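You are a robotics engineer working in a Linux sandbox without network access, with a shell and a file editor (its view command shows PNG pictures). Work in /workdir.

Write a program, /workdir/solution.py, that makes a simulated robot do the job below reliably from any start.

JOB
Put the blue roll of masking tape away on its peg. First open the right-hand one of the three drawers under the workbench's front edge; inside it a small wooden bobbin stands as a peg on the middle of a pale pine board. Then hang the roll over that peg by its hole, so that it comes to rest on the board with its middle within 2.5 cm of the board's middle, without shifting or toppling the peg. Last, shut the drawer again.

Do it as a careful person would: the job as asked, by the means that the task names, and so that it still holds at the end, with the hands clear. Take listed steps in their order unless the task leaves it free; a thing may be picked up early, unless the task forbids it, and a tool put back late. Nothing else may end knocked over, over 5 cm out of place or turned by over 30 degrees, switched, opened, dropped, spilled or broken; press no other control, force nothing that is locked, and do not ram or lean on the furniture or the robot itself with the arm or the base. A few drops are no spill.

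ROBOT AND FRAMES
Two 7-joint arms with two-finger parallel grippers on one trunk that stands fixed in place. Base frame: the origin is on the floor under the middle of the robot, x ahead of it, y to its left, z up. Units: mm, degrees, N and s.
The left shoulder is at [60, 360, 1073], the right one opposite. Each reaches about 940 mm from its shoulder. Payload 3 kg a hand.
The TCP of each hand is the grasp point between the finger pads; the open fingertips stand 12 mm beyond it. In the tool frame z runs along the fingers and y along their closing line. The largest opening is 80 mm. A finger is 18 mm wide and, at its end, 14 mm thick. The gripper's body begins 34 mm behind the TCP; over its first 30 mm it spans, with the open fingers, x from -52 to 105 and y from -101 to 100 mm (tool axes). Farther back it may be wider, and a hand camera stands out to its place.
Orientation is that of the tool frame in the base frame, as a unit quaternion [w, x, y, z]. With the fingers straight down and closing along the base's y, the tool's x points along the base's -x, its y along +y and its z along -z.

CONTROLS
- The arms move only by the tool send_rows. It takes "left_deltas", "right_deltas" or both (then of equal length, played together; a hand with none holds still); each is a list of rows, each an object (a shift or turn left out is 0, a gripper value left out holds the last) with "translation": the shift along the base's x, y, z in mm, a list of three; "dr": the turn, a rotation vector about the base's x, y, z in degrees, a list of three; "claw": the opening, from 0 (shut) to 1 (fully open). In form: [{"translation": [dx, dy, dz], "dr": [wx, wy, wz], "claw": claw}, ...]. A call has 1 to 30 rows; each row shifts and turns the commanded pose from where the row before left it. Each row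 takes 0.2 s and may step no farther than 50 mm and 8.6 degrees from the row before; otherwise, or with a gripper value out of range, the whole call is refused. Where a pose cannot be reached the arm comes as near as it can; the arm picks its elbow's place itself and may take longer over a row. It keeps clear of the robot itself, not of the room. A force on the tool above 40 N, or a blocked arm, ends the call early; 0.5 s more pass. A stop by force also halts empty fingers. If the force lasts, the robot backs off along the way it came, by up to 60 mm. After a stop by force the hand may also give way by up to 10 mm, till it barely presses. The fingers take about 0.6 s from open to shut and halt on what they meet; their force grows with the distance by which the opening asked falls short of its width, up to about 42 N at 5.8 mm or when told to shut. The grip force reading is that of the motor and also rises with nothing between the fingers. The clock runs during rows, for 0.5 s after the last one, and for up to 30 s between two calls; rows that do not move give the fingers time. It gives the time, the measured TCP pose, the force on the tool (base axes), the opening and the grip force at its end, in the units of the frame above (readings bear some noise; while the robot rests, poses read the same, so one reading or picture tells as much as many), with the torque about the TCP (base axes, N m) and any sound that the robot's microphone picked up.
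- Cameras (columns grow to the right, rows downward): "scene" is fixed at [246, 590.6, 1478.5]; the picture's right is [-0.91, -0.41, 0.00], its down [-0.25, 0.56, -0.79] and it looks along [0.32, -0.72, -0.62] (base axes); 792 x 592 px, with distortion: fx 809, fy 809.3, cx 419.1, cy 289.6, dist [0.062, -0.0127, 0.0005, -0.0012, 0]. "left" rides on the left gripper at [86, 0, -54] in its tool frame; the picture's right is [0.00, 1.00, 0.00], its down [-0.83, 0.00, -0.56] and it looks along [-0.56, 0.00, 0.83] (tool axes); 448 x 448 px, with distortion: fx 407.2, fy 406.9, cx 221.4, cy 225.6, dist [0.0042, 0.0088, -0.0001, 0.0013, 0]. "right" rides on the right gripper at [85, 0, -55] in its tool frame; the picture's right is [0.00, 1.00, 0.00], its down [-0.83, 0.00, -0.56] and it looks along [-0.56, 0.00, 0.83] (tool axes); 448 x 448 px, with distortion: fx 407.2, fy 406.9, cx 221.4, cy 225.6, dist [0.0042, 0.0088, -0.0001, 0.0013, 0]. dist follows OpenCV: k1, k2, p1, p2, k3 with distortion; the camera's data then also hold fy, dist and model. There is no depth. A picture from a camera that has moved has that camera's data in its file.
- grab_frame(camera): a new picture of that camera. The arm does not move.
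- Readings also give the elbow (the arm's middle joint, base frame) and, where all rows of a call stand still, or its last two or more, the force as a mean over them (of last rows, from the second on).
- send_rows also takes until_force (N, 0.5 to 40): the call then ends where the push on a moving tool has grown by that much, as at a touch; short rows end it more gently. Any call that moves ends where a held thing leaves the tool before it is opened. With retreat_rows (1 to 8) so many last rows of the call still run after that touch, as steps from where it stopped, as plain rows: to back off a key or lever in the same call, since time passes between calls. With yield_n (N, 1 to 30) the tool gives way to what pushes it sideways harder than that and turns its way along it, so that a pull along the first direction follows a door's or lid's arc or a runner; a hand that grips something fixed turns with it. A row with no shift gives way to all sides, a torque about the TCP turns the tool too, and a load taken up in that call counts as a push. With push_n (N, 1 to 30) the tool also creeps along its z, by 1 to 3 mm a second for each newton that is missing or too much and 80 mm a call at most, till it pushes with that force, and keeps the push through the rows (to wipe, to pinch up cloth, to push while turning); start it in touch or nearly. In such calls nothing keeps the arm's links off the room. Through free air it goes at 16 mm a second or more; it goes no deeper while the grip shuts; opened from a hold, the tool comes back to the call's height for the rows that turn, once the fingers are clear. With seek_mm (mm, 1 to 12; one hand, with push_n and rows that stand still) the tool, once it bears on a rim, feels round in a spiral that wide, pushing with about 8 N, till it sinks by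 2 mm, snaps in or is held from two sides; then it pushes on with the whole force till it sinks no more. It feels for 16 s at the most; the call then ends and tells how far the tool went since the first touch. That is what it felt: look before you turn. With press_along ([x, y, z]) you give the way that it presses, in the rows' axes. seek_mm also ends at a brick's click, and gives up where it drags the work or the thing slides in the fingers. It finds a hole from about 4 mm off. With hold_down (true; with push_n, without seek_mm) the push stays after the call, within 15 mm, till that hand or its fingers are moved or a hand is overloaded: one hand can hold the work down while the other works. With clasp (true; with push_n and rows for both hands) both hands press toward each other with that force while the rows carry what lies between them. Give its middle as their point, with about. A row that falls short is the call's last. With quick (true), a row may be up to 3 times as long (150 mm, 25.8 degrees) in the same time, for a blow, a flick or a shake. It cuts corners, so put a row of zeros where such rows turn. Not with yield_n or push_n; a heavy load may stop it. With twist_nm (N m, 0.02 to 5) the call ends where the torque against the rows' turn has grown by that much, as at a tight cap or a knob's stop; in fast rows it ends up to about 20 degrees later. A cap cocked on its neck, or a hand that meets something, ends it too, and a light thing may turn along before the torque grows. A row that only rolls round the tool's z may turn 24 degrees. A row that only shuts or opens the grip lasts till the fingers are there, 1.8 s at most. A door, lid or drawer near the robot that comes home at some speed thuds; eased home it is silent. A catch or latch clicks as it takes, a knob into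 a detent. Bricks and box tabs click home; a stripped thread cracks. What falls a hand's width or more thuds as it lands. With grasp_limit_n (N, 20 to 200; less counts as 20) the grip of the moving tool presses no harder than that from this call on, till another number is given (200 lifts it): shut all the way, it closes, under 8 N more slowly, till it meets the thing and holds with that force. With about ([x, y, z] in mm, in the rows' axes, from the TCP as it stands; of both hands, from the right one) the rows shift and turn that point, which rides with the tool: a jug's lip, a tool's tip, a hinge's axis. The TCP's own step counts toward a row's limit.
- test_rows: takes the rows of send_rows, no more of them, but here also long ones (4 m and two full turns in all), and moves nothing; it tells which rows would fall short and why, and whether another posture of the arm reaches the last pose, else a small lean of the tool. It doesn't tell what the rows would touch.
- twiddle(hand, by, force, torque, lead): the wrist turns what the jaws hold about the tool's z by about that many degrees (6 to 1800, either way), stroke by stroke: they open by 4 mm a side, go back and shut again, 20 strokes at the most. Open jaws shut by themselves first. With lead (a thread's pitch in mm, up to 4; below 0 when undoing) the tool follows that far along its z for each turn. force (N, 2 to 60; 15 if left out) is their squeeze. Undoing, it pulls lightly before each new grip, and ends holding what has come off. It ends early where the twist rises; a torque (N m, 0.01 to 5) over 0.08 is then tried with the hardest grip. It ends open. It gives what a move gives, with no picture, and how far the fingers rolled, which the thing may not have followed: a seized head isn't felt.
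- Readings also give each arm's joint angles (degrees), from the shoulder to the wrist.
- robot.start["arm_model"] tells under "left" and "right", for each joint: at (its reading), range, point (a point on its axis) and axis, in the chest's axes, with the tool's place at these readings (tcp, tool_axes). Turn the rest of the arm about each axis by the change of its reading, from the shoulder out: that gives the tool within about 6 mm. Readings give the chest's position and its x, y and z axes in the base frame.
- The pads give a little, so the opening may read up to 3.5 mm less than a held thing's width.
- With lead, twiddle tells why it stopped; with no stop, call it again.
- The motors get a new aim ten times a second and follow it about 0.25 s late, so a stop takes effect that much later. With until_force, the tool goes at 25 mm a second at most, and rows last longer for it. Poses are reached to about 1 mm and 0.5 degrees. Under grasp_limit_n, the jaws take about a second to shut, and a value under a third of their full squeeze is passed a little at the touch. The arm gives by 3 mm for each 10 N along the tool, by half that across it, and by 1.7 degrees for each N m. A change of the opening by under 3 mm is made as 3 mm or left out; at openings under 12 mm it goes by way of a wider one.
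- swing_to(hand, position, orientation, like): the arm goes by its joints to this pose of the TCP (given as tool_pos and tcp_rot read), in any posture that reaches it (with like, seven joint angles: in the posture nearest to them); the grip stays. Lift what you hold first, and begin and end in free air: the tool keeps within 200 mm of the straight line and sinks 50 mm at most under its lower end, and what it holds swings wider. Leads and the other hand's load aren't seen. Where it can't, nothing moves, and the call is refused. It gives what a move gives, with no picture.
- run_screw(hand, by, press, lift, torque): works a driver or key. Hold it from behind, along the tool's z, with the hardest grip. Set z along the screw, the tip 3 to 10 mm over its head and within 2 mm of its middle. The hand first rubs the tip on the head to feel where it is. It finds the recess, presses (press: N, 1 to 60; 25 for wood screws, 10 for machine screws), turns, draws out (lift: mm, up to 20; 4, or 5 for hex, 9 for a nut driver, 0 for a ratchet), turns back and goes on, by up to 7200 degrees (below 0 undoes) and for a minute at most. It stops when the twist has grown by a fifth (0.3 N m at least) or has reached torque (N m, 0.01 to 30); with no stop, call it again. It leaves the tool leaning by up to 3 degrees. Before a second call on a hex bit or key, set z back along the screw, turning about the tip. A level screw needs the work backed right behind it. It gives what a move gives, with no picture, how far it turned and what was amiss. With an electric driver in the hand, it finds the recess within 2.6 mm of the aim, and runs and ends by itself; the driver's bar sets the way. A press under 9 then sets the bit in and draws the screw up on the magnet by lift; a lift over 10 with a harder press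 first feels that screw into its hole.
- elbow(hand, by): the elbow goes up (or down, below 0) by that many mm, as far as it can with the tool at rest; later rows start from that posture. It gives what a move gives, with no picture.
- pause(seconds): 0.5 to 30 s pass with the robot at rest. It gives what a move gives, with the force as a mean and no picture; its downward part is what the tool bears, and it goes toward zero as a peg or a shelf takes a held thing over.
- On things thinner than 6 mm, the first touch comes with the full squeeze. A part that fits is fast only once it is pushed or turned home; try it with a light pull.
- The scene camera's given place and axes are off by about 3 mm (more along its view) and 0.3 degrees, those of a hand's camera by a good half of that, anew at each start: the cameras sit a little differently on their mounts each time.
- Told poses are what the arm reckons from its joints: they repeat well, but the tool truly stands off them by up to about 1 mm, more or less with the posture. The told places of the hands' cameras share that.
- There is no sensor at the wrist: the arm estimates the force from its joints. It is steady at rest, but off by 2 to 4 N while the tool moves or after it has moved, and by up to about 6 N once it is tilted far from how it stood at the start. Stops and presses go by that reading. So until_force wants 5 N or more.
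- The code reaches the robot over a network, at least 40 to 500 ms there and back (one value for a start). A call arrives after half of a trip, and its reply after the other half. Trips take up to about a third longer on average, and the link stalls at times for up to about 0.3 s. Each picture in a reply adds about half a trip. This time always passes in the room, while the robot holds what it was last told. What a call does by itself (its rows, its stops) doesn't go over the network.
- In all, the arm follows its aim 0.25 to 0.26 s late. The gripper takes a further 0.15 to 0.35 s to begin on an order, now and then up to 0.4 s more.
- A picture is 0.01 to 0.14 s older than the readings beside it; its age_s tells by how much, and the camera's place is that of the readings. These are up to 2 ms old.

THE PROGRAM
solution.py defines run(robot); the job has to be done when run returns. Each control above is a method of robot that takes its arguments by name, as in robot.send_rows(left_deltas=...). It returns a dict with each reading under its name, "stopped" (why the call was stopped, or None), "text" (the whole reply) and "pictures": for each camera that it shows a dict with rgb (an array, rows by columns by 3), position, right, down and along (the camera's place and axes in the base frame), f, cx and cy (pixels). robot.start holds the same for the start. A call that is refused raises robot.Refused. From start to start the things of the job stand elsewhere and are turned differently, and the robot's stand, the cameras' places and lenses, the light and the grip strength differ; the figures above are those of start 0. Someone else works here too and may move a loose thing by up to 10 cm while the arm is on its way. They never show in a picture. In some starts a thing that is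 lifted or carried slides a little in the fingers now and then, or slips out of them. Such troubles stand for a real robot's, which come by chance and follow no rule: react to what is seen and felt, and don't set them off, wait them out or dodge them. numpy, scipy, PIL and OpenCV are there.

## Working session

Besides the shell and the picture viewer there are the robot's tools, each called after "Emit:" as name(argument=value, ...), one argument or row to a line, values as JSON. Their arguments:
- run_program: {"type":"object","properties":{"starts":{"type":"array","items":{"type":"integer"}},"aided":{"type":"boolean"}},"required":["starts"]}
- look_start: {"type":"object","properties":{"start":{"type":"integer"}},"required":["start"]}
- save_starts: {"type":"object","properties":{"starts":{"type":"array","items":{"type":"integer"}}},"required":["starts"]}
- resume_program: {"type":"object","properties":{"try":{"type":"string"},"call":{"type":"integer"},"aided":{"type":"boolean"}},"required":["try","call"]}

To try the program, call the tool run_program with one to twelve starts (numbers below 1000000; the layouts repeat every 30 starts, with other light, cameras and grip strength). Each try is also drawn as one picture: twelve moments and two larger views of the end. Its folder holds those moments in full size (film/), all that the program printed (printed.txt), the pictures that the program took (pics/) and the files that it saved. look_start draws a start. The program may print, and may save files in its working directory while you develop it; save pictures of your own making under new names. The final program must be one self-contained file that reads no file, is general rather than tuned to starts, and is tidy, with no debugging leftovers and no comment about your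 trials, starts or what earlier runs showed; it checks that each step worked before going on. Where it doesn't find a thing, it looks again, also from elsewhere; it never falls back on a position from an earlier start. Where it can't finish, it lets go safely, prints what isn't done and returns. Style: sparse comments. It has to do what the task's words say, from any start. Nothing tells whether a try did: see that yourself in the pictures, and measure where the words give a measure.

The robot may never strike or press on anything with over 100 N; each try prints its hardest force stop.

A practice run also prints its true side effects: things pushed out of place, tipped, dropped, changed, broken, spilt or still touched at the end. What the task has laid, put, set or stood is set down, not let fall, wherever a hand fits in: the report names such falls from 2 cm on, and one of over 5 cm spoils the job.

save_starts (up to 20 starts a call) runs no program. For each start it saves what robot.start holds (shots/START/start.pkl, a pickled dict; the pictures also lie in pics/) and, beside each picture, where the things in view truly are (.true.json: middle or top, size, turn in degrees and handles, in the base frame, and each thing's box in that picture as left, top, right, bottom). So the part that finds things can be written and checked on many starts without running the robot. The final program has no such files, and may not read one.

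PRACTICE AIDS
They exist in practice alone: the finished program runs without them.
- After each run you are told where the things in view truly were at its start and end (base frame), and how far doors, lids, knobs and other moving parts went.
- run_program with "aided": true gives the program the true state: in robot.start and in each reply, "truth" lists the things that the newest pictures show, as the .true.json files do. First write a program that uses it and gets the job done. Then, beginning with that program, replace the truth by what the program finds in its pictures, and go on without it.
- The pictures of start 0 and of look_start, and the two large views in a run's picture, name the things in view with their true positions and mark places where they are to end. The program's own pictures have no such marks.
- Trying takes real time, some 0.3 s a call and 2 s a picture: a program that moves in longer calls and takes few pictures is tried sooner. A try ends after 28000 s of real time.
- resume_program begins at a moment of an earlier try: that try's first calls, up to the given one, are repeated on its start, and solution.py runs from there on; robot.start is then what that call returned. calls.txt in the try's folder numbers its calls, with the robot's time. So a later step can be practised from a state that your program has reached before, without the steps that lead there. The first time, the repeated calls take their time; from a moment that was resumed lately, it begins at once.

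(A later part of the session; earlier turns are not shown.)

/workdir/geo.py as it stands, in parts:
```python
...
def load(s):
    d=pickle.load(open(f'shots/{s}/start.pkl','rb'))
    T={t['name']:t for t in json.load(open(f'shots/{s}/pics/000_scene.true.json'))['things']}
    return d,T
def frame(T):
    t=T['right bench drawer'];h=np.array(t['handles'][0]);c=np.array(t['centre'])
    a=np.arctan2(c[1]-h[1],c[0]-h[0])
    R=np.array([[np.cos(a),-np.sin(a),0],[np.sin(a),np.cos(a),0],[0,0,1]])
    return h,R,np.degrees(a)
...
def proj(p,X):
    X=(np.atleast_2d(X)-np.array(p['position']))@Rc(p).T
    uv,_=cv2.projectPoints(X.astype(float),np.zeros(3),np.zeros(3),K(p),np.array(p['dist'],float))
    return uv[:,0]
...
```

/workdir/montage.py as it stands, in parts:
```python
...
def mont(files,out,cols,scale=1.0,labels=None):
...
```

View /workdir/v/a.png

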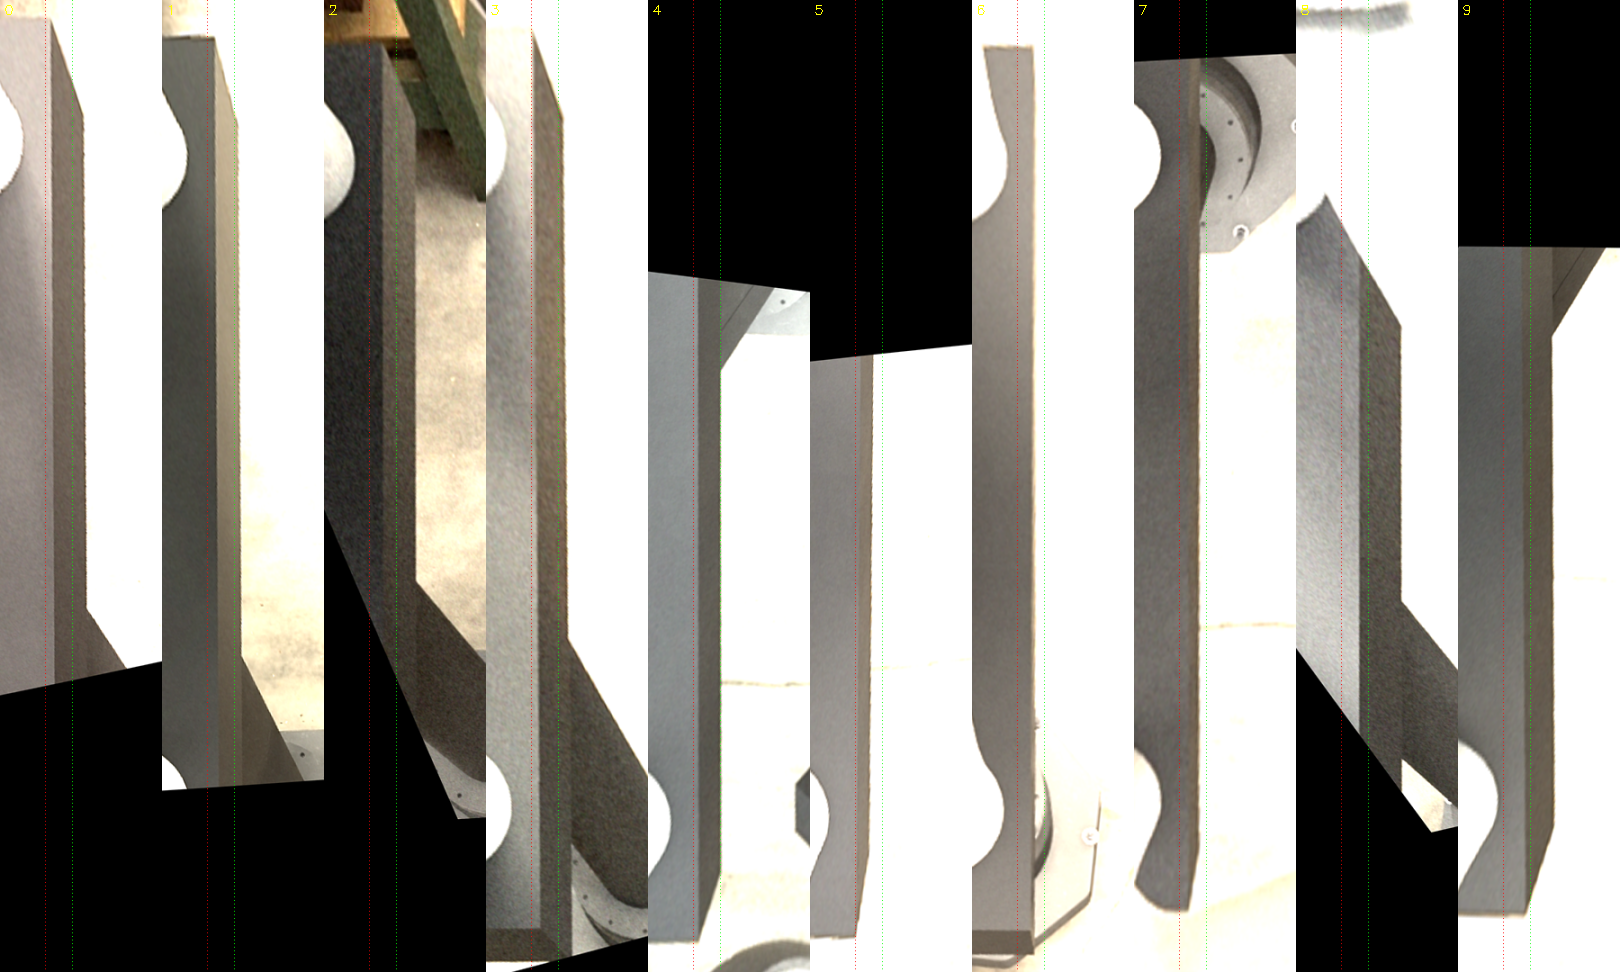

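```bash
cd /workdir; python3 -c "
from geo import *;from montage import mont
from scipy.spatial.transform import Rotation as Rot
ims=[]
for s,hd in ((10,'left'),(26,'left'),(20,'right')):
    d,T=load(s);p=d['pictures']['scene']
    R=Rot.from_quat(np.roll(d[hd+'_tcp_rot'],-1)).as_matrix()
    X,Z=np.meshgrid(np.arange(-100,200,.5),np.arange(-320,40,.5))
    uv=proj(p,np.stack([X,X*0,Z],-1).reshape(-1,3)@R.T+d[hd+'_tool_pos']).reshape(*X.shape,2).astype(np.float32)
    a=cv2.remap(p['rgb'][:,:,::-1],uv[...,0],uv[...,1],cv2.INTER_CUBIC)
    a[::40,::4]=(0,255,0);a[::4,::40]=(0,255,0);a[640]=(0,0,255);a[:,200]=(0,0,255);a[440]=(255,0,0);a[240]=(255,0,0);a[:,400]=(255,0,0)
    ims.append(a)
mont(ims,'v/a.png',3,1)
"
```

```text
(no output)
```

View /workdir/v/a.png

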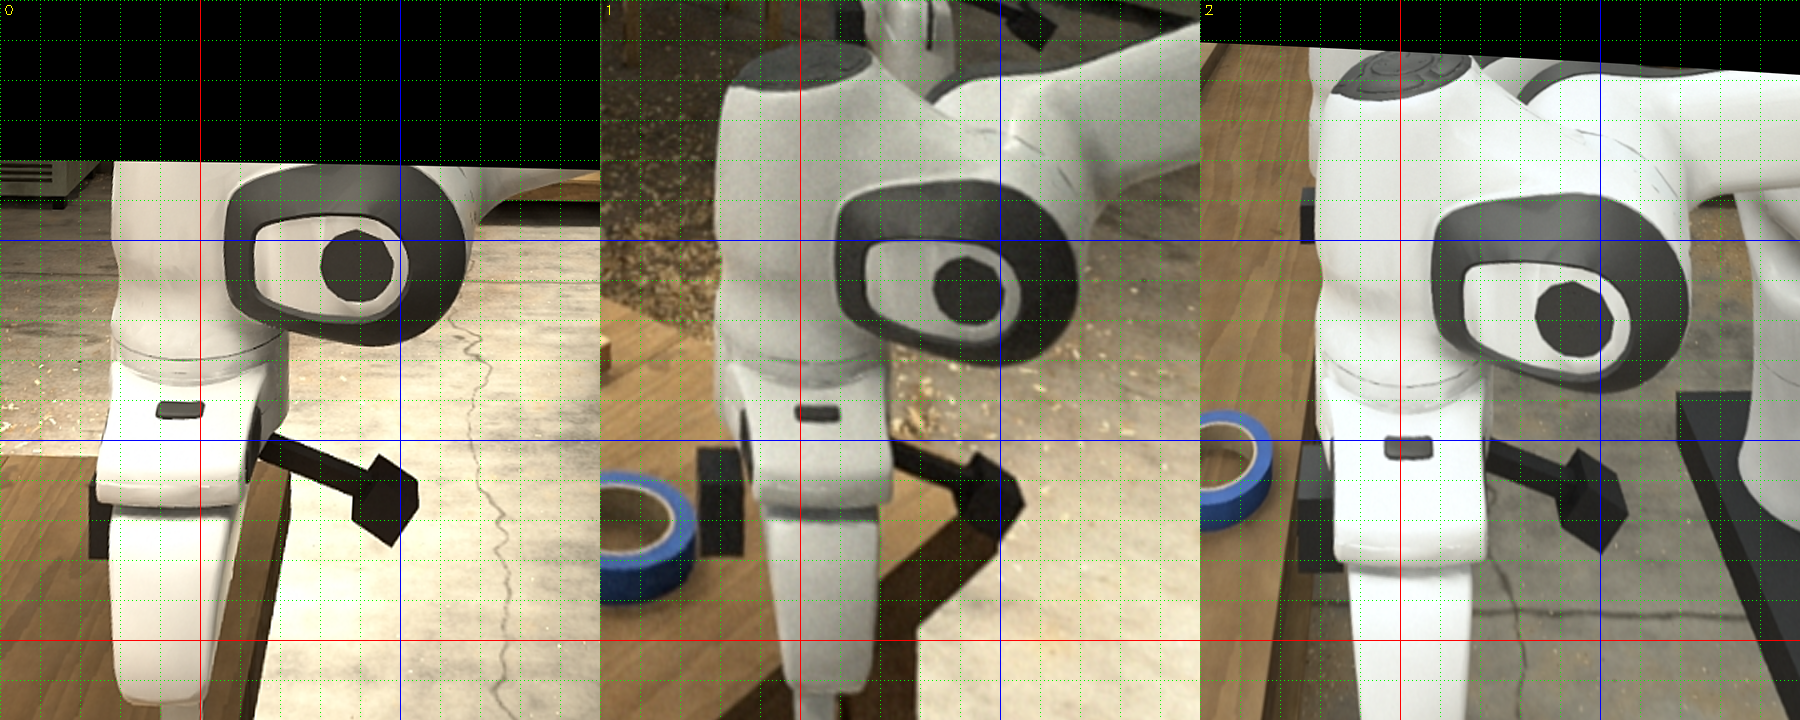

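```bash
cd /workdir; mkdir -p parts; cat > parts/a_head.py <<'E'
"""Opens the right-hand bench drawer, hangs the blue roll on the peg in it and shuts the drawer.

Lengths are mm and angles degrees. The bench frame has its origin in the middle of the shut
drawer's handle bar, x into the bench, y to the left and z up; the drawer frame slides with the bar.
"""
from itertools import product

import cv2
import numpy as np
from scipy import ndimage
from scipy.optimize import least_squares
from scipy.spatial.transform import Rotation

X, Y, Z = np.eye(3)
DOWN = np.diag([-1.0, 1.0, -1.0])

TOP_Z, TOP_UNDER_Z, EDGE_X, END_Y = 138.0, 78.0, -6.0, -400.0
FACE_X, FACE_Y, FACE_LOW_Z, FACE_TOP_Z = 33.0, 240.0, -50.0, 70.0
INNER_X, INNER_Y, WALL_Z, FLOOR_Z = 60.0, 217.0, 62.0, -46.0
POST_Y, BAR_R = 55.0, 5.0
BOARD_Z, BOARD_HALF = -21.0, (95.0, 65.0)
PEG_R, PEG_H = 15.0, 36.0
ROLL_R, CORE_R, HOLE_R, ROLL_H = 56.0, 41.0, 38.0, 25.0
STAND_X, STAND_Z = 160.0, 740.0
WIDE_OPEN, HALF_OPEN = 338.0, 190.0


class Trouble(Exception):
    """A step did not work."""


def turn(axis, degrees):
    x, y, z = axis
    cross = np.array([[0, -z, y], [z, 0, -x], [-y, x, 0]])
    a = np.radians(degrees)
    return np.eye(3) + np.sin(a) * cross + (1 - np.cos(a)) * cross @ cross


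def rotvec(matrix):
    return Rotation.from_matrix(matrix).as_rotvec(degrees=True)


def rotmat(vector):
    return Rotation.from_rotvec(vector, degrees=True).as_matrix()


def norm(v):
    return np.linalg.norm(v, axis=-1)


class Pose:
    def __init__(self, p, R=np.eye(3)):
        self.p, self.R = np.array(p, float), R

    def __call__(self, points):
        return np.asarray(points) @ self.R.T + self.p

    def __matmul__(self, other):
        return Pose(self(other.p), self.R @ other.R)

    def inverse(self):
        return Pose(-self.p @ self.R, self.R.T)

    def local(self, points):
        return (np.asarray(points) - self.p) @ self.R

    def shifted(self, by):
        return Pose(self.p + by, self.R)

    def at_height(self, z):
        return Pose([self.p[0], self.p[1], z], self.R)

    def way_to(self, other):
        return other.p - self.p, rotvec(other.R @ self.R.T)

    @property
    def yaw(self):
        return np.degrees(np.arctan2(self.R[1, 0], self.R[0, 0]))


def level(x, y, z, yaw):
    return Pose([x, y, z], turn(Z, yaw))


E
cat > parts/c_arm.py <<'E'
# Arms

HAND_BALLS = np.array([[0, y, -52, 19] for y in (-86, -45, 0, 45, 86)]
                      + [[0, y, -84, 30] for y in (-75, -38, 0, 38, 75)]
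                      + [[-36, 0, -70, 20], [94, 0, -70, 19], [0, -60, -120, 35], [0, 60, -120, 35],
                         [0, 0, -125, 48], [0, 0, -185, 50], [0, 0, -245, 48]], float)


def gap_to_box(points, radii, low, high):
    out = np.maximum(np.array(low) - points, points - np.array(high))
    return (norm(np.maximum(out, 0)) + np.minimum(out.max(axis=1), 0) - radii).min()


class Arm:
    def __init__(self, robot, name, readings):
        self.robot, self.name, self.readings = robot, name, readings
        self.side = 1 if name == "left" else -1
        model = robot.start["arm_model"][name]
        chest = np.array(robot.start["chest position"])
        self.zero = np.array(model["at"])
        self.low, self.high = np.array(model["range"]).T
        self.points = np.array(model["point"]) + chest
        self.axes = np.array(model["axis"]) / norm(model["axis"])[:, None]
        self.tool = Pose(model["tcp"] + chest, rotmat(rotvec(np.array(model["tool_axes"]).T)))

    def reading(self, what):
        return np.array(self.readings[f"{self.name}_{what}"], float)

    @property
    def pose(self):
        return Pose(self.reading("tool_pos"), Rotation.from_quat(np.roll(self.reading("tcp_rot"), -1)).as_matrix())

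    @property
    def joints(self):
        return self.reading("joint angles")

    @property
    def force(self):
        return self.reading("contact_force")

    @property
    def width(self):
        return float(self.reading("grip_width"))

    def chain(self, q):
        R, t = np.eye(3), np.zeros(3)
        points, axes = [], []
        for point, axis, angle in zip(self.points, self.axes, q - self.zero):
            points.append(R @ point + t)
            axes.append(R @ axis)
            R = R @ turn(axis, angle)
            t = points[-1] - R @ point
        return Pose(t, R) @ self.tool, np.array(points), np.array(axes)

    def solve(self, goal, q, rounds=40):
        """The joint angles near q that put the tool at goal, or None."""
        for _ in range(rounds):
            tool, points, axes = self.chain(q)
            shift, spin = tool.way_to(goal)
            miss = np.r_[shift / 300, np.radians(spin)]
            if np.abs(miss).max() < 2e-3:
                return q
            J = np.r_[np.cross(axes, tool.p - points).T / 300, axes.T]
            step = np.degrees(J.T @ np.linalg.solve(J @ J.T + 1e-3 * np.eye(6), miss))
            q = np.clip(q + step * min(1, 25 / np.abs(step).max()), self.low, self.high)
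        return None

    def postures(self, goal):
        """Some elbow-up postures that reach goal."""
        wrist = goal([0, 0, -207]) - self.points[0]
        if norm(wrist) > 806:
            return []
        bearing = -self.side * np.degrees(np.arctan2(wrist[1], wrist[0]))
        found = []
        for swivel in (0, -25, 25):
            q = np.array([bearing - swivel, 20, swivel, 110, 0, 50, 0])
            for joint in (4, 5, 4, 5, 6):
                tool, _, axes = self.chain(q)
                column = 0 if joint == 6 else 2
                have, want = np.cross(axes[joint], [tool.R[:, column], goal.R[:, column]])
                q[joint] += np.degrees(np.arctan2(np.cross(have, want) @ axes[joint], have @ want))
            middle = (self.low + self.high) / 2
            q = self.solve(goal, np.clip((q - middle + 180) % 360 - 180 + middle, self.low, self.high))
            if q is not None:
                found.append(q)
        return found

    def follow(self, q, poses):
        """The postures passed on straight moves from q through poses, or None."""
        passed = [q]
        for goal in poses:
            start = self.chain(q)[0]
            shift, spin = start.way_to(goal)
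            n = int(max(norm(shift) / 50, norm(spin) / 12)) + 1
            for part in np.arange(1, n + 1) / n:
                q = self.solve(Pose(start.p + part * shift, rotmat(part * spin) @ start.R), q, 12)
                if q is None or np.abs(q - passed[-1]).max() > 40:
                    return None
                passed.append(q)
        return passed

    def balls(self, q):
        """The arm as spheres: their middles and radii."""
        tool, points, axes = self.chain(q)
        elbow, wrist = points[3], points[5]
        links = [elbow, wrist, wrist - 75 * self.side * axes[5], (elbow + 2 * wrist) / 3, (2 * elbow + wrist) / 3]
        return np.r_[tool(HAND_BALLS[:, :3]), links], np.r_[HAND_BALLS[:, 3], 95, 58, 56, 65, 75]

    def slack(self, postures):
        """Degrees left to the nearest joint limit, or to the stretched elbow."""
        q = np.array(postures)
        return min((q - self.low).min(), (self.high - q).min(), q[:, 3].min() - 28)

    def call(self, control, **arguments):
        reply = getattr(self.robot, control)(**arguments)
        self.readings.update(reply)
        return reply["stopped"]

    def play(self, rows, **options):
        for i in range(0, len(rows), 30):
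            stopped = self.call("send_rows", **{f"{self.name}_deltas": rows[i:i + 30]}, **options)
            if stopped:
                return stopped
        return None

    def try_move(self, *poses, step=35.0, **options):
        """Goes straight through poses; returns why it was stopped, if it was."""
        rows, start = [], self.pose
        for goal in poses:
            shift, spin = start.way_to(goal)
            n = int(max(norm(shift) / step, norm(spin) / 7)) + 1
            rows += [{"translation": (shift / n).tolist(), "dr": (spin / n).tolist()}] * n
            start = goal
        return self.play(rows, **options)

    def move(self, *poses, **options):
        stopped = self.try_move(*poses, **options)
        if not stopped and norm(self.pose.p - poses[-1].p) > 8:
            stopped = "fell short"
        if stopped:
            raise Trouble(f"the {self.name} arm did not get through ({stopped})")

    def swing(self, q):
        goal = self.chain(q)[0]
        quaternion = np.roll(Rotation.from_matrix(goal.R).as_quat(), 1)
        stopped = self.call("swing_to", hand=self.name, position=goal.p.tolist(),
                            orientation=quaternion.tolist(), like=q.tolist())
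        if stopped:
            raise Trouble(f"the {self.name} arm did not get through ({stopped})")

    def jaws(self, *widths):
        self.play([{"claw": float(np.clip(w / 80, 0, 1))} for w in widths])


E
cat > parts/d_job0.py <<'E'
import json
HIGH_Z = TOP_Z + 190
WALL_R = (ROLL_R + HOLE_R) / 2

class Job:
    def __init__(self, robot):
        self.robot = robot
        self.readings = dict(robot.start)
        self.arms = [Arm(robot, name, self.readings) for name in ("left", "right")]
        self.bench = None
        self.opening = 0.0

    def drawer(self, opening=None):
        return self.bench @ Pose(-X * (self.opening if opening is None else opening))

    def high(self, pose):
        return pose.at_height(self.bench.p[2] + HIGH_Z)

    def clearance(self, arm, postures, opening):
        balls = [arm.balls(q) for q in postures]
        points, radii = np.vstack([b[0] for b in balls]), np.hstack([b[1] for b in balls])
        on_bench = self.bench.local(points)
        in_drawer = on_bench + X * opening
        return min(gap_to_box(points, radii, [-220, -510, 0], [STAND_X, 510, STAND_Z]),
                   gap_to_box(points, radii + 85, [60, 360, 0], [60, 360, 1073]),
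                   gap_to_box(points, radii + 85, [60, -360, 0], [60, -360, 1073]),
                   gap_to_box(on_bench, radii, [EDGE_X, END_Y, TOP_UNDER_Z], [900, 1400, TOP_Z]),
                   gap_to_box(on_bench, radii, [300, END_Y, TOP_Z], [900, 1400, TOP_Z + 42]),
                   gap_to_box(in_drawer, radii, [FACE_X, -FACE_Y, FACE_LOW_Z], [INNER_X, FACE_Y, FACE_TOP_Z]),
                   gap_to_box(in_drawer, radii, [FACE_X, INNER_Y, FACE_LOW_Z], [430, INNER_Y + 13, WALL_Z]),
                   gap_to_box(in_drawer, radii, [FACE_X, -INNER_Y - 13, FACE_LOW_Z], [430, -INNER_Y, WALL_Z]),
                   gap_to_box(in_drawer, radii, [FACE_X, -INNER_Y, FACE_LOW_Z], [430, INNER_Y, BOARD_Z]))

    def choose(self, ways, opening):
        """ways: (cost, key, poses)"""
        best = None
        for (cost, key, poses), arm in product(sorted(ways, key=lambda way: way[0]), self.arms):
            if best and best[0] >= 55 - cost:
                break
            for q in arm.postures(poses[0]):
                passed = arm.follow(q, poses[1:])
                if passed is None:
                    continue
                slack, gap = arm.slack(passed), self.clearance(arm, passed, opening)
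                score = min(slack, 30) + min(gap, 25) - cost - abs(q[2]) / 50
                if slack > 3 and gap > 4 and (not best or score > best[0]):
                    best = score, arm, q, key, slack, gap
        if not best:
            raise Trouble("no arm reaches there")
        print('choose', best[1].name, best[2].round(), best[3], 'slack %.0f gap %.0f' % best[4:])
        return best[1:4]

    def on_handle(self, opening, style):
        skew, roll = style
        pitch = np.clip(6 + 0.4 * opening, 6, 34)
        along = turn(Z, skew) @ X
        return self.drawer(opening) @ Pose([0, 0, 0], turn(Y, pitch) @ np.c_[np.cross(roll * Z, along), roll * Z, along])

    def handle_way(self, opening, style):
        grip = self.on_handle(opening, style)
        if opening < 70:
            near = [self.on_handle(opening + 70, style), self.on_handle(opening + 25, style)]
        else:
            near = [grip @ Pose(-Z * 30)]
        return [self.high(near[0])] + near + [grip]

    def plan_handle(self, goal):
        styles = [(0, 1), (0, -1), (-20, 1), (20, -1), (-35, 1), (35, -1)]
        ways = [(abs(s[0]) / 5, s, self.handle_way(self.opening, s) + [self.on_handle(o, s) for o in np.linspace(self.opening, goal, 4)[1:]]) for s in styles]
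        return self.choose(ways, min(goal, self.opening))

    def on_rim(self, opening, style):
        y, yaw = style
        return self.drawer(opening) @ Pose([(FACE_X + INNER_X) / 2, y, FACE_TOP_Z - 17], turn(Z, yaw) @ DOWN)

    def plan_rim(self, goal):
        ways = []
        for s in product((0, -100, 100), (90, -90)):
            a, b = self.on_rim(self.opening, s), self.on_rim(goal, s)
            ways.append((abs(s[0]) / 50, s, [self.high(a), a, b, self.high(b)]))
        return self.choose(ways, min(goal, self.opening))

    def plan_roll(self, roll, peg):
        side = 1 if self.bench.local(peg)[1] < 0 else -1
        ways = []
        for lean, yaw, end_yaw in product((0, 12, 22, 29, 34), range(-90, 91, 15), (0, -20, 20)):
            grip = Pose([0, side * WALL_R, ROLL_H / 2 - 3], turn(Y, -lean) @ DOWN)
            pick = level(*roll, self.bench.yaw + yaw) @ grip
            place = level(*peg, self.bench.yaw + end_yaw) @ Pose([0, side * 8, ROLL_H / 2]) @ grip
            back = pick @ Pose(-Z * 90)
            z = pick.p[2] + 25
            ways.append((abs(lean - 12) / 4 + abs(yaw - end_yaw) / 15 + abs(end_yaw) / 5, (lean, yaw, end_yaw, grip, pick, place),
                         [self.high(back), back, pick, pick.at_height(z), place.at_height(z), place]))
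        return self.choose(ways, self.opening)

    def go_to(self, arm, pose):
        arm.swing(arm.postures(pose)[0])

    def park(self, arm):
        goal = Pose([380, arm.side * 520, 1200], DOWN)
        if norm(arm.pose.p - goal.p) > 20:
            self.go_to(arm, goal)

    def start_with(self, arm, q):
        self.park(self.arms[arm is self.arms[0]])
        arm.swing(q)

    def look(self, tag, *cams):
        for c in cams:
            r = self.robot.grab_frame(camera=c)
            T = {t['name']: t for t in r['truth']}
            self.T.update(T)
            p = r['pictures'][c]
            self.log.append((tag, c, p, dict(self.T), {k: v for k, v in self.readings.items() if k not in ('pictures', 'truth')}))

    def drag(self, arm, place, goal):
        origin = self.opening + self.bench.local(arm.pose.p)[0]
        n = int(abs(goal - self.opening) / 65) + 1
        for opening in np.linspace(self.opening, goal, n + 1)[1:]:
            give = 0.12 * (arm.force @ self.bench.R) * [0, 1, 1]
            target = Pose(arm.pose.p + self.bench.R @ (give + X * (self.opening - opening)), place(opening).R)
            stopped = arm.try_move(target, step=10)
            self.opening = origin - self.bench.local(arm.pose.p)[0]
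            if stopped:
                raise Trouble(stopped)

    def by_handle(self, goal):
        arm, q, style = self.plan_handle(goal)
        self.start_with(arm, q)
        arm.jaws(40)
        way = self.handle_way(self.opening, style)
        arm.move(way[1])
        self.look('handle%d' % self.opening, arm.name)
        arm.move(*way[2:], step=10, until_force=12)
        arm.jaws(18, 0)
        self.drag(arm, lambda o: self.on_handle(o, style), max(goal, 10))
        if goal == 0:
            arm.try_move(arm.pose.shifted(self.bench.R @ X * 20), step=1.5, until_force=10)
            self.opening = 0
        arm.jaws(40)
        way = self.handle_way(self.opening, style)
        arm.move(*way[-2:0:-1], step=15)
        self.look('after%d' % self.opening, arm.name)
        arm.move(way[0])

    def by_rim(self, goal):
        arm, q, style = self.plan_rim(goal)
        self.start_with(arm, q)
        arm.jaws(60)
        grip = self.on_rim(self.opening, style)
        self.look('rim', arm.name)
        arm.move(grip.shifted(Z * 40))
        arm.move(grip, step=10, until_force=10)
        arm.jaws(38, 33, 28, 0)
        self.look('rimgrip', arm.name)
        self.drag(arm, lambda o: self.on_rim(o, style), goal)
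        arm.jaws(60)
        arm.move(self.high(arm.pose))

    def run(self):
        self.log = []
        self.T = {t['name']: t for t in self.robot.start['truth']}
        for arm in self.arms:
            arm.move(arm.pose.at_height(1180), Pose([400, arm.side * 210, 1180], turn(Z, -arm.side * 15) @ DOWN))
        self.look('survey', 'left', 'right', 'scene')
        t = self.T['right bench drawer']; h = np.array(t['handles'][0]); c = np.array(t['centre'])
        self.bench = level(*h, np.degrees(np.arctan2(c[1] - h[1], c[0] - h[0])))
        self.by_handle(HALF_OPEN)
        self.by_rim(WIDE_OPEN)
        for arm in self.arms:
            self.start_with(arm, arm.postures(self.drawer() @ Pose([150 + 40 * arm.side, 0, 270], DOWN))[0])
            arm.jaws(80)
            self.look('inside', arm.name)
        self.look('inside', 'scene')
        b = self.T['beech bobbin']
        peg = np.array([*b['centre'][:2], b['foot_top_z'][0]])
        print('PEG', self.drawer().local(peg), self.T['pine shelf blank'], self.bench.yaw)
        for attempt in range(3):
            roll = np.array(self.T['masking tape']['centre'])
            arm, q, (lean, yaw, end_yaw, grip, pick, place) = self.plan_roll(roll, peg)
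            self.start_with(arm, q)
            arm.jaws(56)
            arm.move(pick @ Pose(-Z * 90))
            self.look('roll', arm.name)
            if norm(roll - self.T['masking tape']['centre']) > 3:
                print('MOVED', roll, self.T['masking tape']['centre'])
                continue
            arm.move(pick @ Pose(-Z * 35))
            self.look('roll2', arm.name)
            if norm(roll - self.T['masking tape']['centre']) < 3:
                break
            print('MOVED2', roll, self.T['masking tape']['centre'])
            arm.move(self.high(pick @ Pose(-Z * 90)))
        arm.move(pick, step=10, until_force=8)
        arm.jaws(28, 0)
        self.look('gripped', arm.name)
        z = pick.p[2] + 25
        arm.move(pick.at_height(z), step=10)
        self.look('lifted', arm.name)
        arm.move(place.at_height(z), step=20)
        self.look('carried', arm.name, 'scene')
        arm.move(place.shifted(Z * 48), step=20)
        self.look('over', arm.name)
        arm.move(place.shifted(Z * 7), step=6)
        arm.try_move(place.shifted(-Z * 6), step=1, until_force=5)
        self.look('down', arm.name)
        arm.jaws(27)
        arm.move(arm.pose.shifted(Z * 45), step=10)
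        arm.move(arm.pose.shifted(Z * 100 - self.bench.R @ X * 30))
        self.look('placed', arm.name)
        arm.move(self.high(arm.pose))
        self.by_rim(HALF_OPEN)
        self.by_handle(0)

def run(robot):
    import pickle
    np.set_printoptions(precision=1, suppress=True, linewidth=200)
    call = Arm.call
    def logged(self, control, **a):
        s = call(self, control, **a)
        print(self.readings['clock'], self.name, control, self.pose.p, 'F', self.force, 'w', self.width, 'q', self.joints.round(), s)
        return s
    Arm.call = logged
    job = Job(robot)
    try:
        job.run()
    finally:
        pickle.dump(job.log, open('log.pkl', 'wb'))
E
cat parts/a_head.py parts/c_arm.py parts/d_job0.py > solution.py
cat > tplan.py <<'E'
import geo,time,types,sys
from solution import *
for s in range(30):
    d,T=geo.load(s);h,R,a=geo.frame(T)
    j=Job(types.SimpleNamespace(start=d));j.bench=level(*h,a)
    print('==',s,h,round(a));t=time.time()
    for o,f in ((0,lambda:j.plan_handle(HALF_OPEN)),(HALF_OPEN,lambda:j.plan_rim(WIDE_OPEN)),(WIDE_OPEN,lambda:j.plan_roll(np.array(T['masking tape']['centre']),j.drawer()([230,-111,BOARD_Z]))),(HALF_OPEN,lambda:j.plan_handle(0))):
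        j.opening=o
        try:f()
        except Trouble as e: print('FAIL',e)
    print('   t %.1f'%(time.time()-t))
E
python3 tplan.py | sed 's/, <solution.Pose object at 0x[0-9a-f]*>//g'
```

```text
== 0 [ 538. -143.  721.] 3
choose left [ 62.  13.  -2. 115. -73.  50.  24.] (0, 1) slack 34 gap 18
choose left [ 57.  12.   0. 106.   0.  62. -30.] (0, -90) slack 47 gap 16
choose left [27. 25.  0. 90. -8. 55. 35.] (12, 0, 0) slack 40 gap 44
choose right [  69.  -25.   -0.  157.  -60.   82. -157.] (-35, 1) slack 16 gap 8
   t 1.2
== 1 [566.  36. 731.] 1
choose right [ 51.  -1.  -4. 132. -85.  37.  24.] (0, -1) slack 38 gap 18
choose right [ 54.  11.  -0. 106.  -0.  63. -38.] (100, 90) slack 43 gap 16
choose right [28. 28.  0. 84. -7. 57. 30.] (12, 0, 0) slack 35 gap 44
choose right [ 69. -15.  -4. 146. -77.  51.  28.] (0, -1) slack 27 gap 18
   t 1.3
== 2 [664. 103. 717.] 1
choose right [  24.   19.   24.  109.  -87.   41. -162.] (0, 1) slack 30 gap 18
choose right [ 45.  19.   0.  97.   0.  64. -46.] (0, 90) slack 47 gap 16
choose left [19. 35.  0. 75. -5. 59. 23.] (12, 0, 0) slack 41 gap 44
choose right [  33.    4.   24.  127.  -81.   46. -153.] (0, 1) slack 30 gap 18
   t 1.2
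== 3 [ 567. -156.  715.] -4
choose left [ 58.  14.  -2. 114. -79.  41.  21.] (0, 1) slack 32 gap 18
choose left [ 54.  14.   0. 104.   0.  62. -39.] (0, -90) slack 45 gap 16
choose left [21. 20.  0. 99. -5. 50. 20.] (12, 0, 0) slack 45 gap 44
choose left [ 73.   3.  -3. 128. -75.  52.  29.] (0, 1) slack 31 gap 18
   t 1.2
== 4 [629. -59. 714.] 0
choose left [  47.   10.   -3.  120.  -85.   35. -157.] (0, -1) slack 35 gap 18
choose left [ 45.  10.  -0. 110.   0.  60. -45.] (0, -90) slack 37 gap 16
choose left [26. 33.  0. 78. -6. 58. 29.] (12, 0, 0) slack 48 gap 44
choose left [  62.   -4.   -4.  136.  -81.   46. -151.] (0, -1) slack 35 gap 18
   t 1.3
== 5 [625. -23. 731.] -6
choose right [ 43.   1.  -4. 129. -85.  37.  23.] (0, -1) slack 39 gap 18
choose right [ 40.   1.  -0. 119.   0.  60. -44.] (0, 90) slack 29 gap 16
choose right [ 20.   7.   0. 114.  -7.  48.  31.] (12, 0, 0) slack 38 gap 44
choose right [ 60. -13.  -4. 144. -78.  50.  28.] (0, -1) slack 30 gap 18
   t 1.2
== 6 [563.  87. 732.] 6
choose right [  53.    3.   -3.  126.  -84.   35. -158.] (0, 1) slack 39 gap 18
choose right [ 50.   3.  -0. 116.   0.  61. -45.] (0, 90) slack 31 gap 16
choose left [ -2.   4.   0. 118.  -1.  45.   4.] (12, 0, 0) slack 33 gap 44
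choose right [  70.  -11.   -4.  142.  -78.   48. -153.] (0, 1) slack 31 gap 18
   t 1.2
== 7 [588.  20. 723.] -46
choose right [  36.   27.   25.   94.  -64.   89. -145.] (0, 1) slack 27 gap 18
choose right [48. 18.  0. 98.  0. 64.  4.] (0, 90) slack 53 gap 16
choose left [ 59.  46. -22.  58.  11.  68.  26.] (12, 30, 0) slack 30 gap 45
choose right [  52.   36.   25.   79.  -60.  102. -142.] (0, 1) slack 27 gap 18
   t 1.4
== 8 [603.  82. 723.] 5
choose right [ 49.   8.  -3. 122. -87.  32.  22.] (0, -1) slack 36 gap 18
choose right [ 47.   8.   0. 112.   0.  60. -48.] (0, 90) slack 34 gap 16
choose left [ 41.  42. -21.  69.   3.  53.  30.] (22, 0, 0) slack 30 gap 27
choose right [ 64.  -8.  -4. 140. -82.  44.  28.] (0, -1) slack 34 gap 18
   t 1.4
== 9 [660. -23. 719.] -3
choose right [  39.    6.   -4.  125.  -90.   31. -156.] (0, 1) slack 33 gap 18
choose left [ 39.   9.  -0. 111.  -0.  60. -53.] (0, -90) slack 33 gap 16
choose right [ 17.  15.   0. 105.  -6.  48.  23.] (12, 0, 0) slack 39 gap 44
choose right [  55.  -10.   -4.  143.  -85.   42. -151.] (0, 1) slack 31 gap 18
   t 1.2
== 10 [611.  41. 722.] -2
choose right [  48.    6.   -3.  124.  -84.   37. -157.] (0, 1) slack 39 gap 18
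choose right [ 45.   6.  -0. 115.  -0.  60. -44.] (0, 90) slack 33 gap 16
choose left [17. 22.  0. 95. -4. 52. 17.] (12, 0, 0) slack 42 gap 44
choose right [  64.   -7.   -3.  139.  -78.   49. -151.] (0, 1) slack 34 gap 18
   t 1.2
== 11 [658.  22. 725.] 0
choose right [  42.    9.   -3.  120.  -87.   31. -159.] (0, 1) slack 34 gap 18
choose right [ 40.   9.   0. 110.  -0.  61. -50.] (0, 90) slack 34 gap 16
choose left [20. 25.  0. 90. -5. 54. 23.] (12, 0, 0) slack 48 gap 44
choose right [ 57.  -7.  -4. 139. -84.  42.  27.] (0, -1) slack 35 gap 18
   t 1.2
== 12 [602. -37. 720.] -6
choose right [  45.   -2.   -4.  134.  -87.   37. -154.] (0, 1) slack 40 gap 18
choose right [ 47.  10.   0. 109.  -0.  61. -37.] (100, 90) slack 41 gap 16
choose left [23. 33.  0. 78. -4. 58. 19.] (12, 0, 0) slack 46 gap 44
choose left [  61.  -14.   -5.  147.  -87.   41. -152.] (0, -1) slack 26 gap 18
   t 1.3
== 13 [623. 119. 727.] 3
choose right [ 50.  14.  -2. 113. -81.  36.  18.] (0, -1) slack 33 gap 18
choose right [ 48.  15.  -0. 101.   0.  64. -45.] (0, 90) slack 44 gap 16
choose left [ 9. 22.  0. 94. -3. 52. 15.] (12, 0, 0) slack 39 gap 44
choose right [ 65.   0.  -3. 130. -79.  46.  26.] (0, -1) slack 33 gap 18
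   t 1.2
== 14 [639.  28. 730.] -6
choose right [  46.    8.   -3.  120.  -81.   39. -159.] (0, 1) slack 38 gap 18
choose right [ 43.   8.   0. 110.   0.  62. -42.] (0, 90) slack 38 gap 16
choose right [18. 28.  0. 85. -6. 57. 26.] (12, 0, 0) slack 44 gap 44
choose right [  62.   -4.   -3.  135.  -76.   51. -153.] (0, 1) slack 37 gap 18
   t 1.2
== 15 [640.  69. 731.] -1
choose right [ 47.  11.  -3. 116. -81.  36.  19.] (0, -1) slack 36 gap 18
choose right [ 45.  12.   0. 105.  -0.  63. -45.] (0, 90) slack 41 gap 16
choose left [  7.   8.   0. 114.  -2.  46.   7.] (12, 0, 0) slack 43 gap 44
choose right [ 62.  -3.  -3. 133. -78.  47.  26.] (0, -1) slack 35 gap 18
   t 1.2
== 16 [688. 114. 729.] 7
choose left [  59.    3.  -33.  128.  -92.   25. -157.] (0, -1) slack 34 gap 18
choose right [ 43.  22.  -0.  91.   0.  67. -53.] (0, 90) slack 48 gap 16
choose left [ 22.  45.   3.  61. -22.  50.  41.] (29, 0, 0) slack 12 gap 19
choose right [  56.    3.   -4.  127.  -85.   36. -157.] (0, 1) slack 29 gap 18
   t 3.1
== 17 [713. -20. 718.] 2
choose left [ 38.  16.  -3. 111. -85.  30.  18.] (0, 1) slack 31 gap 18
choose left [ 37.  17.  -0. 100.  -0.  63. -51.] (0, -90) slack 43 gap 16
choose left [ 15.  42.   1.  66. -16.  54.  40.] (22, 15, 0) slack 30 gap 32
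choose left [ 52.   0.  -4. 132. -84.  40.  26.] (0, 1) slack 31 gap 18
   t 1.3
== 18 [633.  92. 732.] 5
choose right [ 47.  11.  -3. 116. -84.  32.  18.] (0, -1) slack 36 gap 18
choose right [ 46.  12.   0. 105.  -0.  63. -49.] (0, 90) slack 39 gap 16
choose left [20. 18.  0. 99. -7. 52. 29.] (12, 0, 0) slack 43 gap 44
choose right [ 62.  -4.  -4. 135. -82.  42.  25.] (0, -1) slack 36 gap 18
   t 1.2
== 19 [598.  48. 729.] -2
choose right [ 50.   5.  -3. 125. -82.  38.  23.] (0, -1) slack 40 gap 18
choose right [ 46.   5.   0. 115.  -0.  60. -42.] (0, 90) slack 33 gap 16
choose right [23. 38.  0. 68. -6. 63. 27.] (12, 0, 0) slack 40 gap 44
choose right [ 66.  -8.  -3. 139. -76.  51.  28.] (0, -1) slack 34 gap 18
   t 1.2
== 20 [626.  -9. 713.] 2
choose left [ 45.   5.  -4. 126. -88.  35.  25.] (0, 1) slack 38 gap 18
choose left [ 42.   5.  -0. 117.   0.  58. -46.] (0, -90) slack 31 gap 16
choose left [  8.   8.   0. 116.  -3.  44.  12.] (12, 0, 0) slack 50 gap 44
choose left [ 61.  -9.  -4. 142. -81.  47.  30.] (0, 1) slack 31 gap 18
   t 1.2
== 21 [604. -12. 713.] -5
choose right [ 46.   2.  -4. 131. -86.  38.  27.] (0, -1) slack 38 gap 18
choose right [ 48.  13.   0. 106.  -0.  61. -36.] (100, 90) slack 45 gap 16
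choose left [ 26.  18.   0. 102.  -6.  49.  24.] (12, 0, 0) slack 44 gap 44
choose right [ 64. -11.  -4. 145. -78.  51.  31.] (0, -1) slack 29 gap 18
   t 1.3
== 22 [577.   7. 724.] 0
choose right [  49.   -2.   -4.  133.  -87.   36. -154.] (0, 1) slack 38 gap 18
choose right [ 51.  10.  -0. 109.   0.  61. -38.] (100, 90) slack 40 gap 16
choose left [23. 21.  0. 95. -6. 52. 26.] (12, 0, 0) slack 44 gap 44
choose right [  66.  -16.   -4.  149.  -79.   50. -151.] (0, 1) slack 25 gap 18
   t 1.3
== 23 [695. 187. 724.] 46
choose left [  34.   13.   -1.  114.  -66.   62. -153.] (0, -1) slack 34 gap 18
choose right [40. 27.  0. 83.  0. 70. 84.] (0, -90) slack 35 gap 16
choose left [ 29.  17. -26. 104.  -2.  53.  51.] (12, 0, 0) slack 43 gap 44
choose left [ 50.  12.  -1. 114. -59.  74.  33.] (0, 1) slack 33 gap 18
   t 1.2
== 24 [596.  80. 723.] 41
choose left [ 49.   9.  -1. 118. -62.  69.  32.] (0, 1) slack 37 gap 18
choose left [ 41.   4.  -0. 116.   0.  60.  -8.] (0, -90) slack 50 gap 16
choose left [ 40.  -6. -31. 130. -17.  49.  60.] (12, 0, 0) slack 32 gap 44
choose left [  65.   12.   -0.  113.  -54.   82. -143.] (0, -1) slack 36 gap 18
   t 1.2
== 25 [607.  32. 722.] -5
choose right [  49.    6.   -3.  124.  -82.   41. -156.] (0, 1) slack 39 gap 18
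choose right [ 45.   5.  -0. 115.  -0.  60. -40.] (0, 90) slack 35 gap 16
choose left [ 13.   9.   0. 114.  -2.  45.  10.] (12, 0, 0) slack 41 gap 44
choose right [ 66.  -6.  -3. 137. -75.  53.  30.] (0, -1) slack 36 gap 18
   t 1.2
== 26 [663.   0. 716.] -42
choose right [ 47.  19.  -2. 108. -75.  52.  37.] (20, -1) slack 31 gap 15
choose right [43. 24. -0. 90.  0. 66. -5.] (0, 90) slack 52 gap 16
choose right [ 42.  22. -25.  96.  -1.  57.  62.] (12, 0, 0) slack 32 gap 44
choose right [  44.   34.   25.   84.  -65.   94. -146.] (0, 1) slack 23 gap 18
   t 1.1
== 27 [613.  68. 717.] -2
choose right [  50.   10.   -3.  120.  -81.   39. -157.] (0, 1) slack 35 gap 18
choose right [ 47.  10.   0. 110.   0.  60. -41.] (0, 90) slack 39 gap 16
choose left [21. 31.  0. 82. -5. 56. 21.] (12, 0, 0) slack 38 gap 44
choose right [  66.   -2.   -3.  134.  -76.   51. -151.] (0, 1) slack 35 gap 18
   t 1.2
== 28 [648.  46. 720.] 0
choose right [ 45.  10.  -3. 119. -85.  33.  21.] (0, -1) slack 36 gap 18
choose right [ 42.  10.   0. 109.  -0.  61. -47.] (0, 90) slack 37 gap 16
choose left [20. 30.  0. 83. -5. 56. 22.] (12, 0, 0) slack 44 gap 44
choose right [  60.   -4.   -4.  136.  -82.   44. -152.] (0, 1) slack 35 gap 18
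   t 1.2
== 29 [799.  57. 724.] -39
choose left [ -0.  24.  28. 104.  85.   4. -11.] (0, -1) slack 15 gap 18
choose left [19. 21.  0. 93. -0. 66. 70.] (0, 90) slack 41 gap 16
choose right [ 25.  42.   0.  62. -10.  69.  52.] (12, 15, 0) slack 32 gap 44
choose left [-16.   0.  35. 130. 106.  17. -28.] (0, -1) slack 17 gap 18
   t 0.9
```

```bash
cd /workdir; sed -i 's|- cost - abs(q\[2\]) / 50|- cost - (abs(q[2]) + abs(q[6])) / 60|' parts/d_job0.py; cat parts/a_head.py parts/c_arm.py parts/d_job0.py > solution.py
```

```text
(no output)
```

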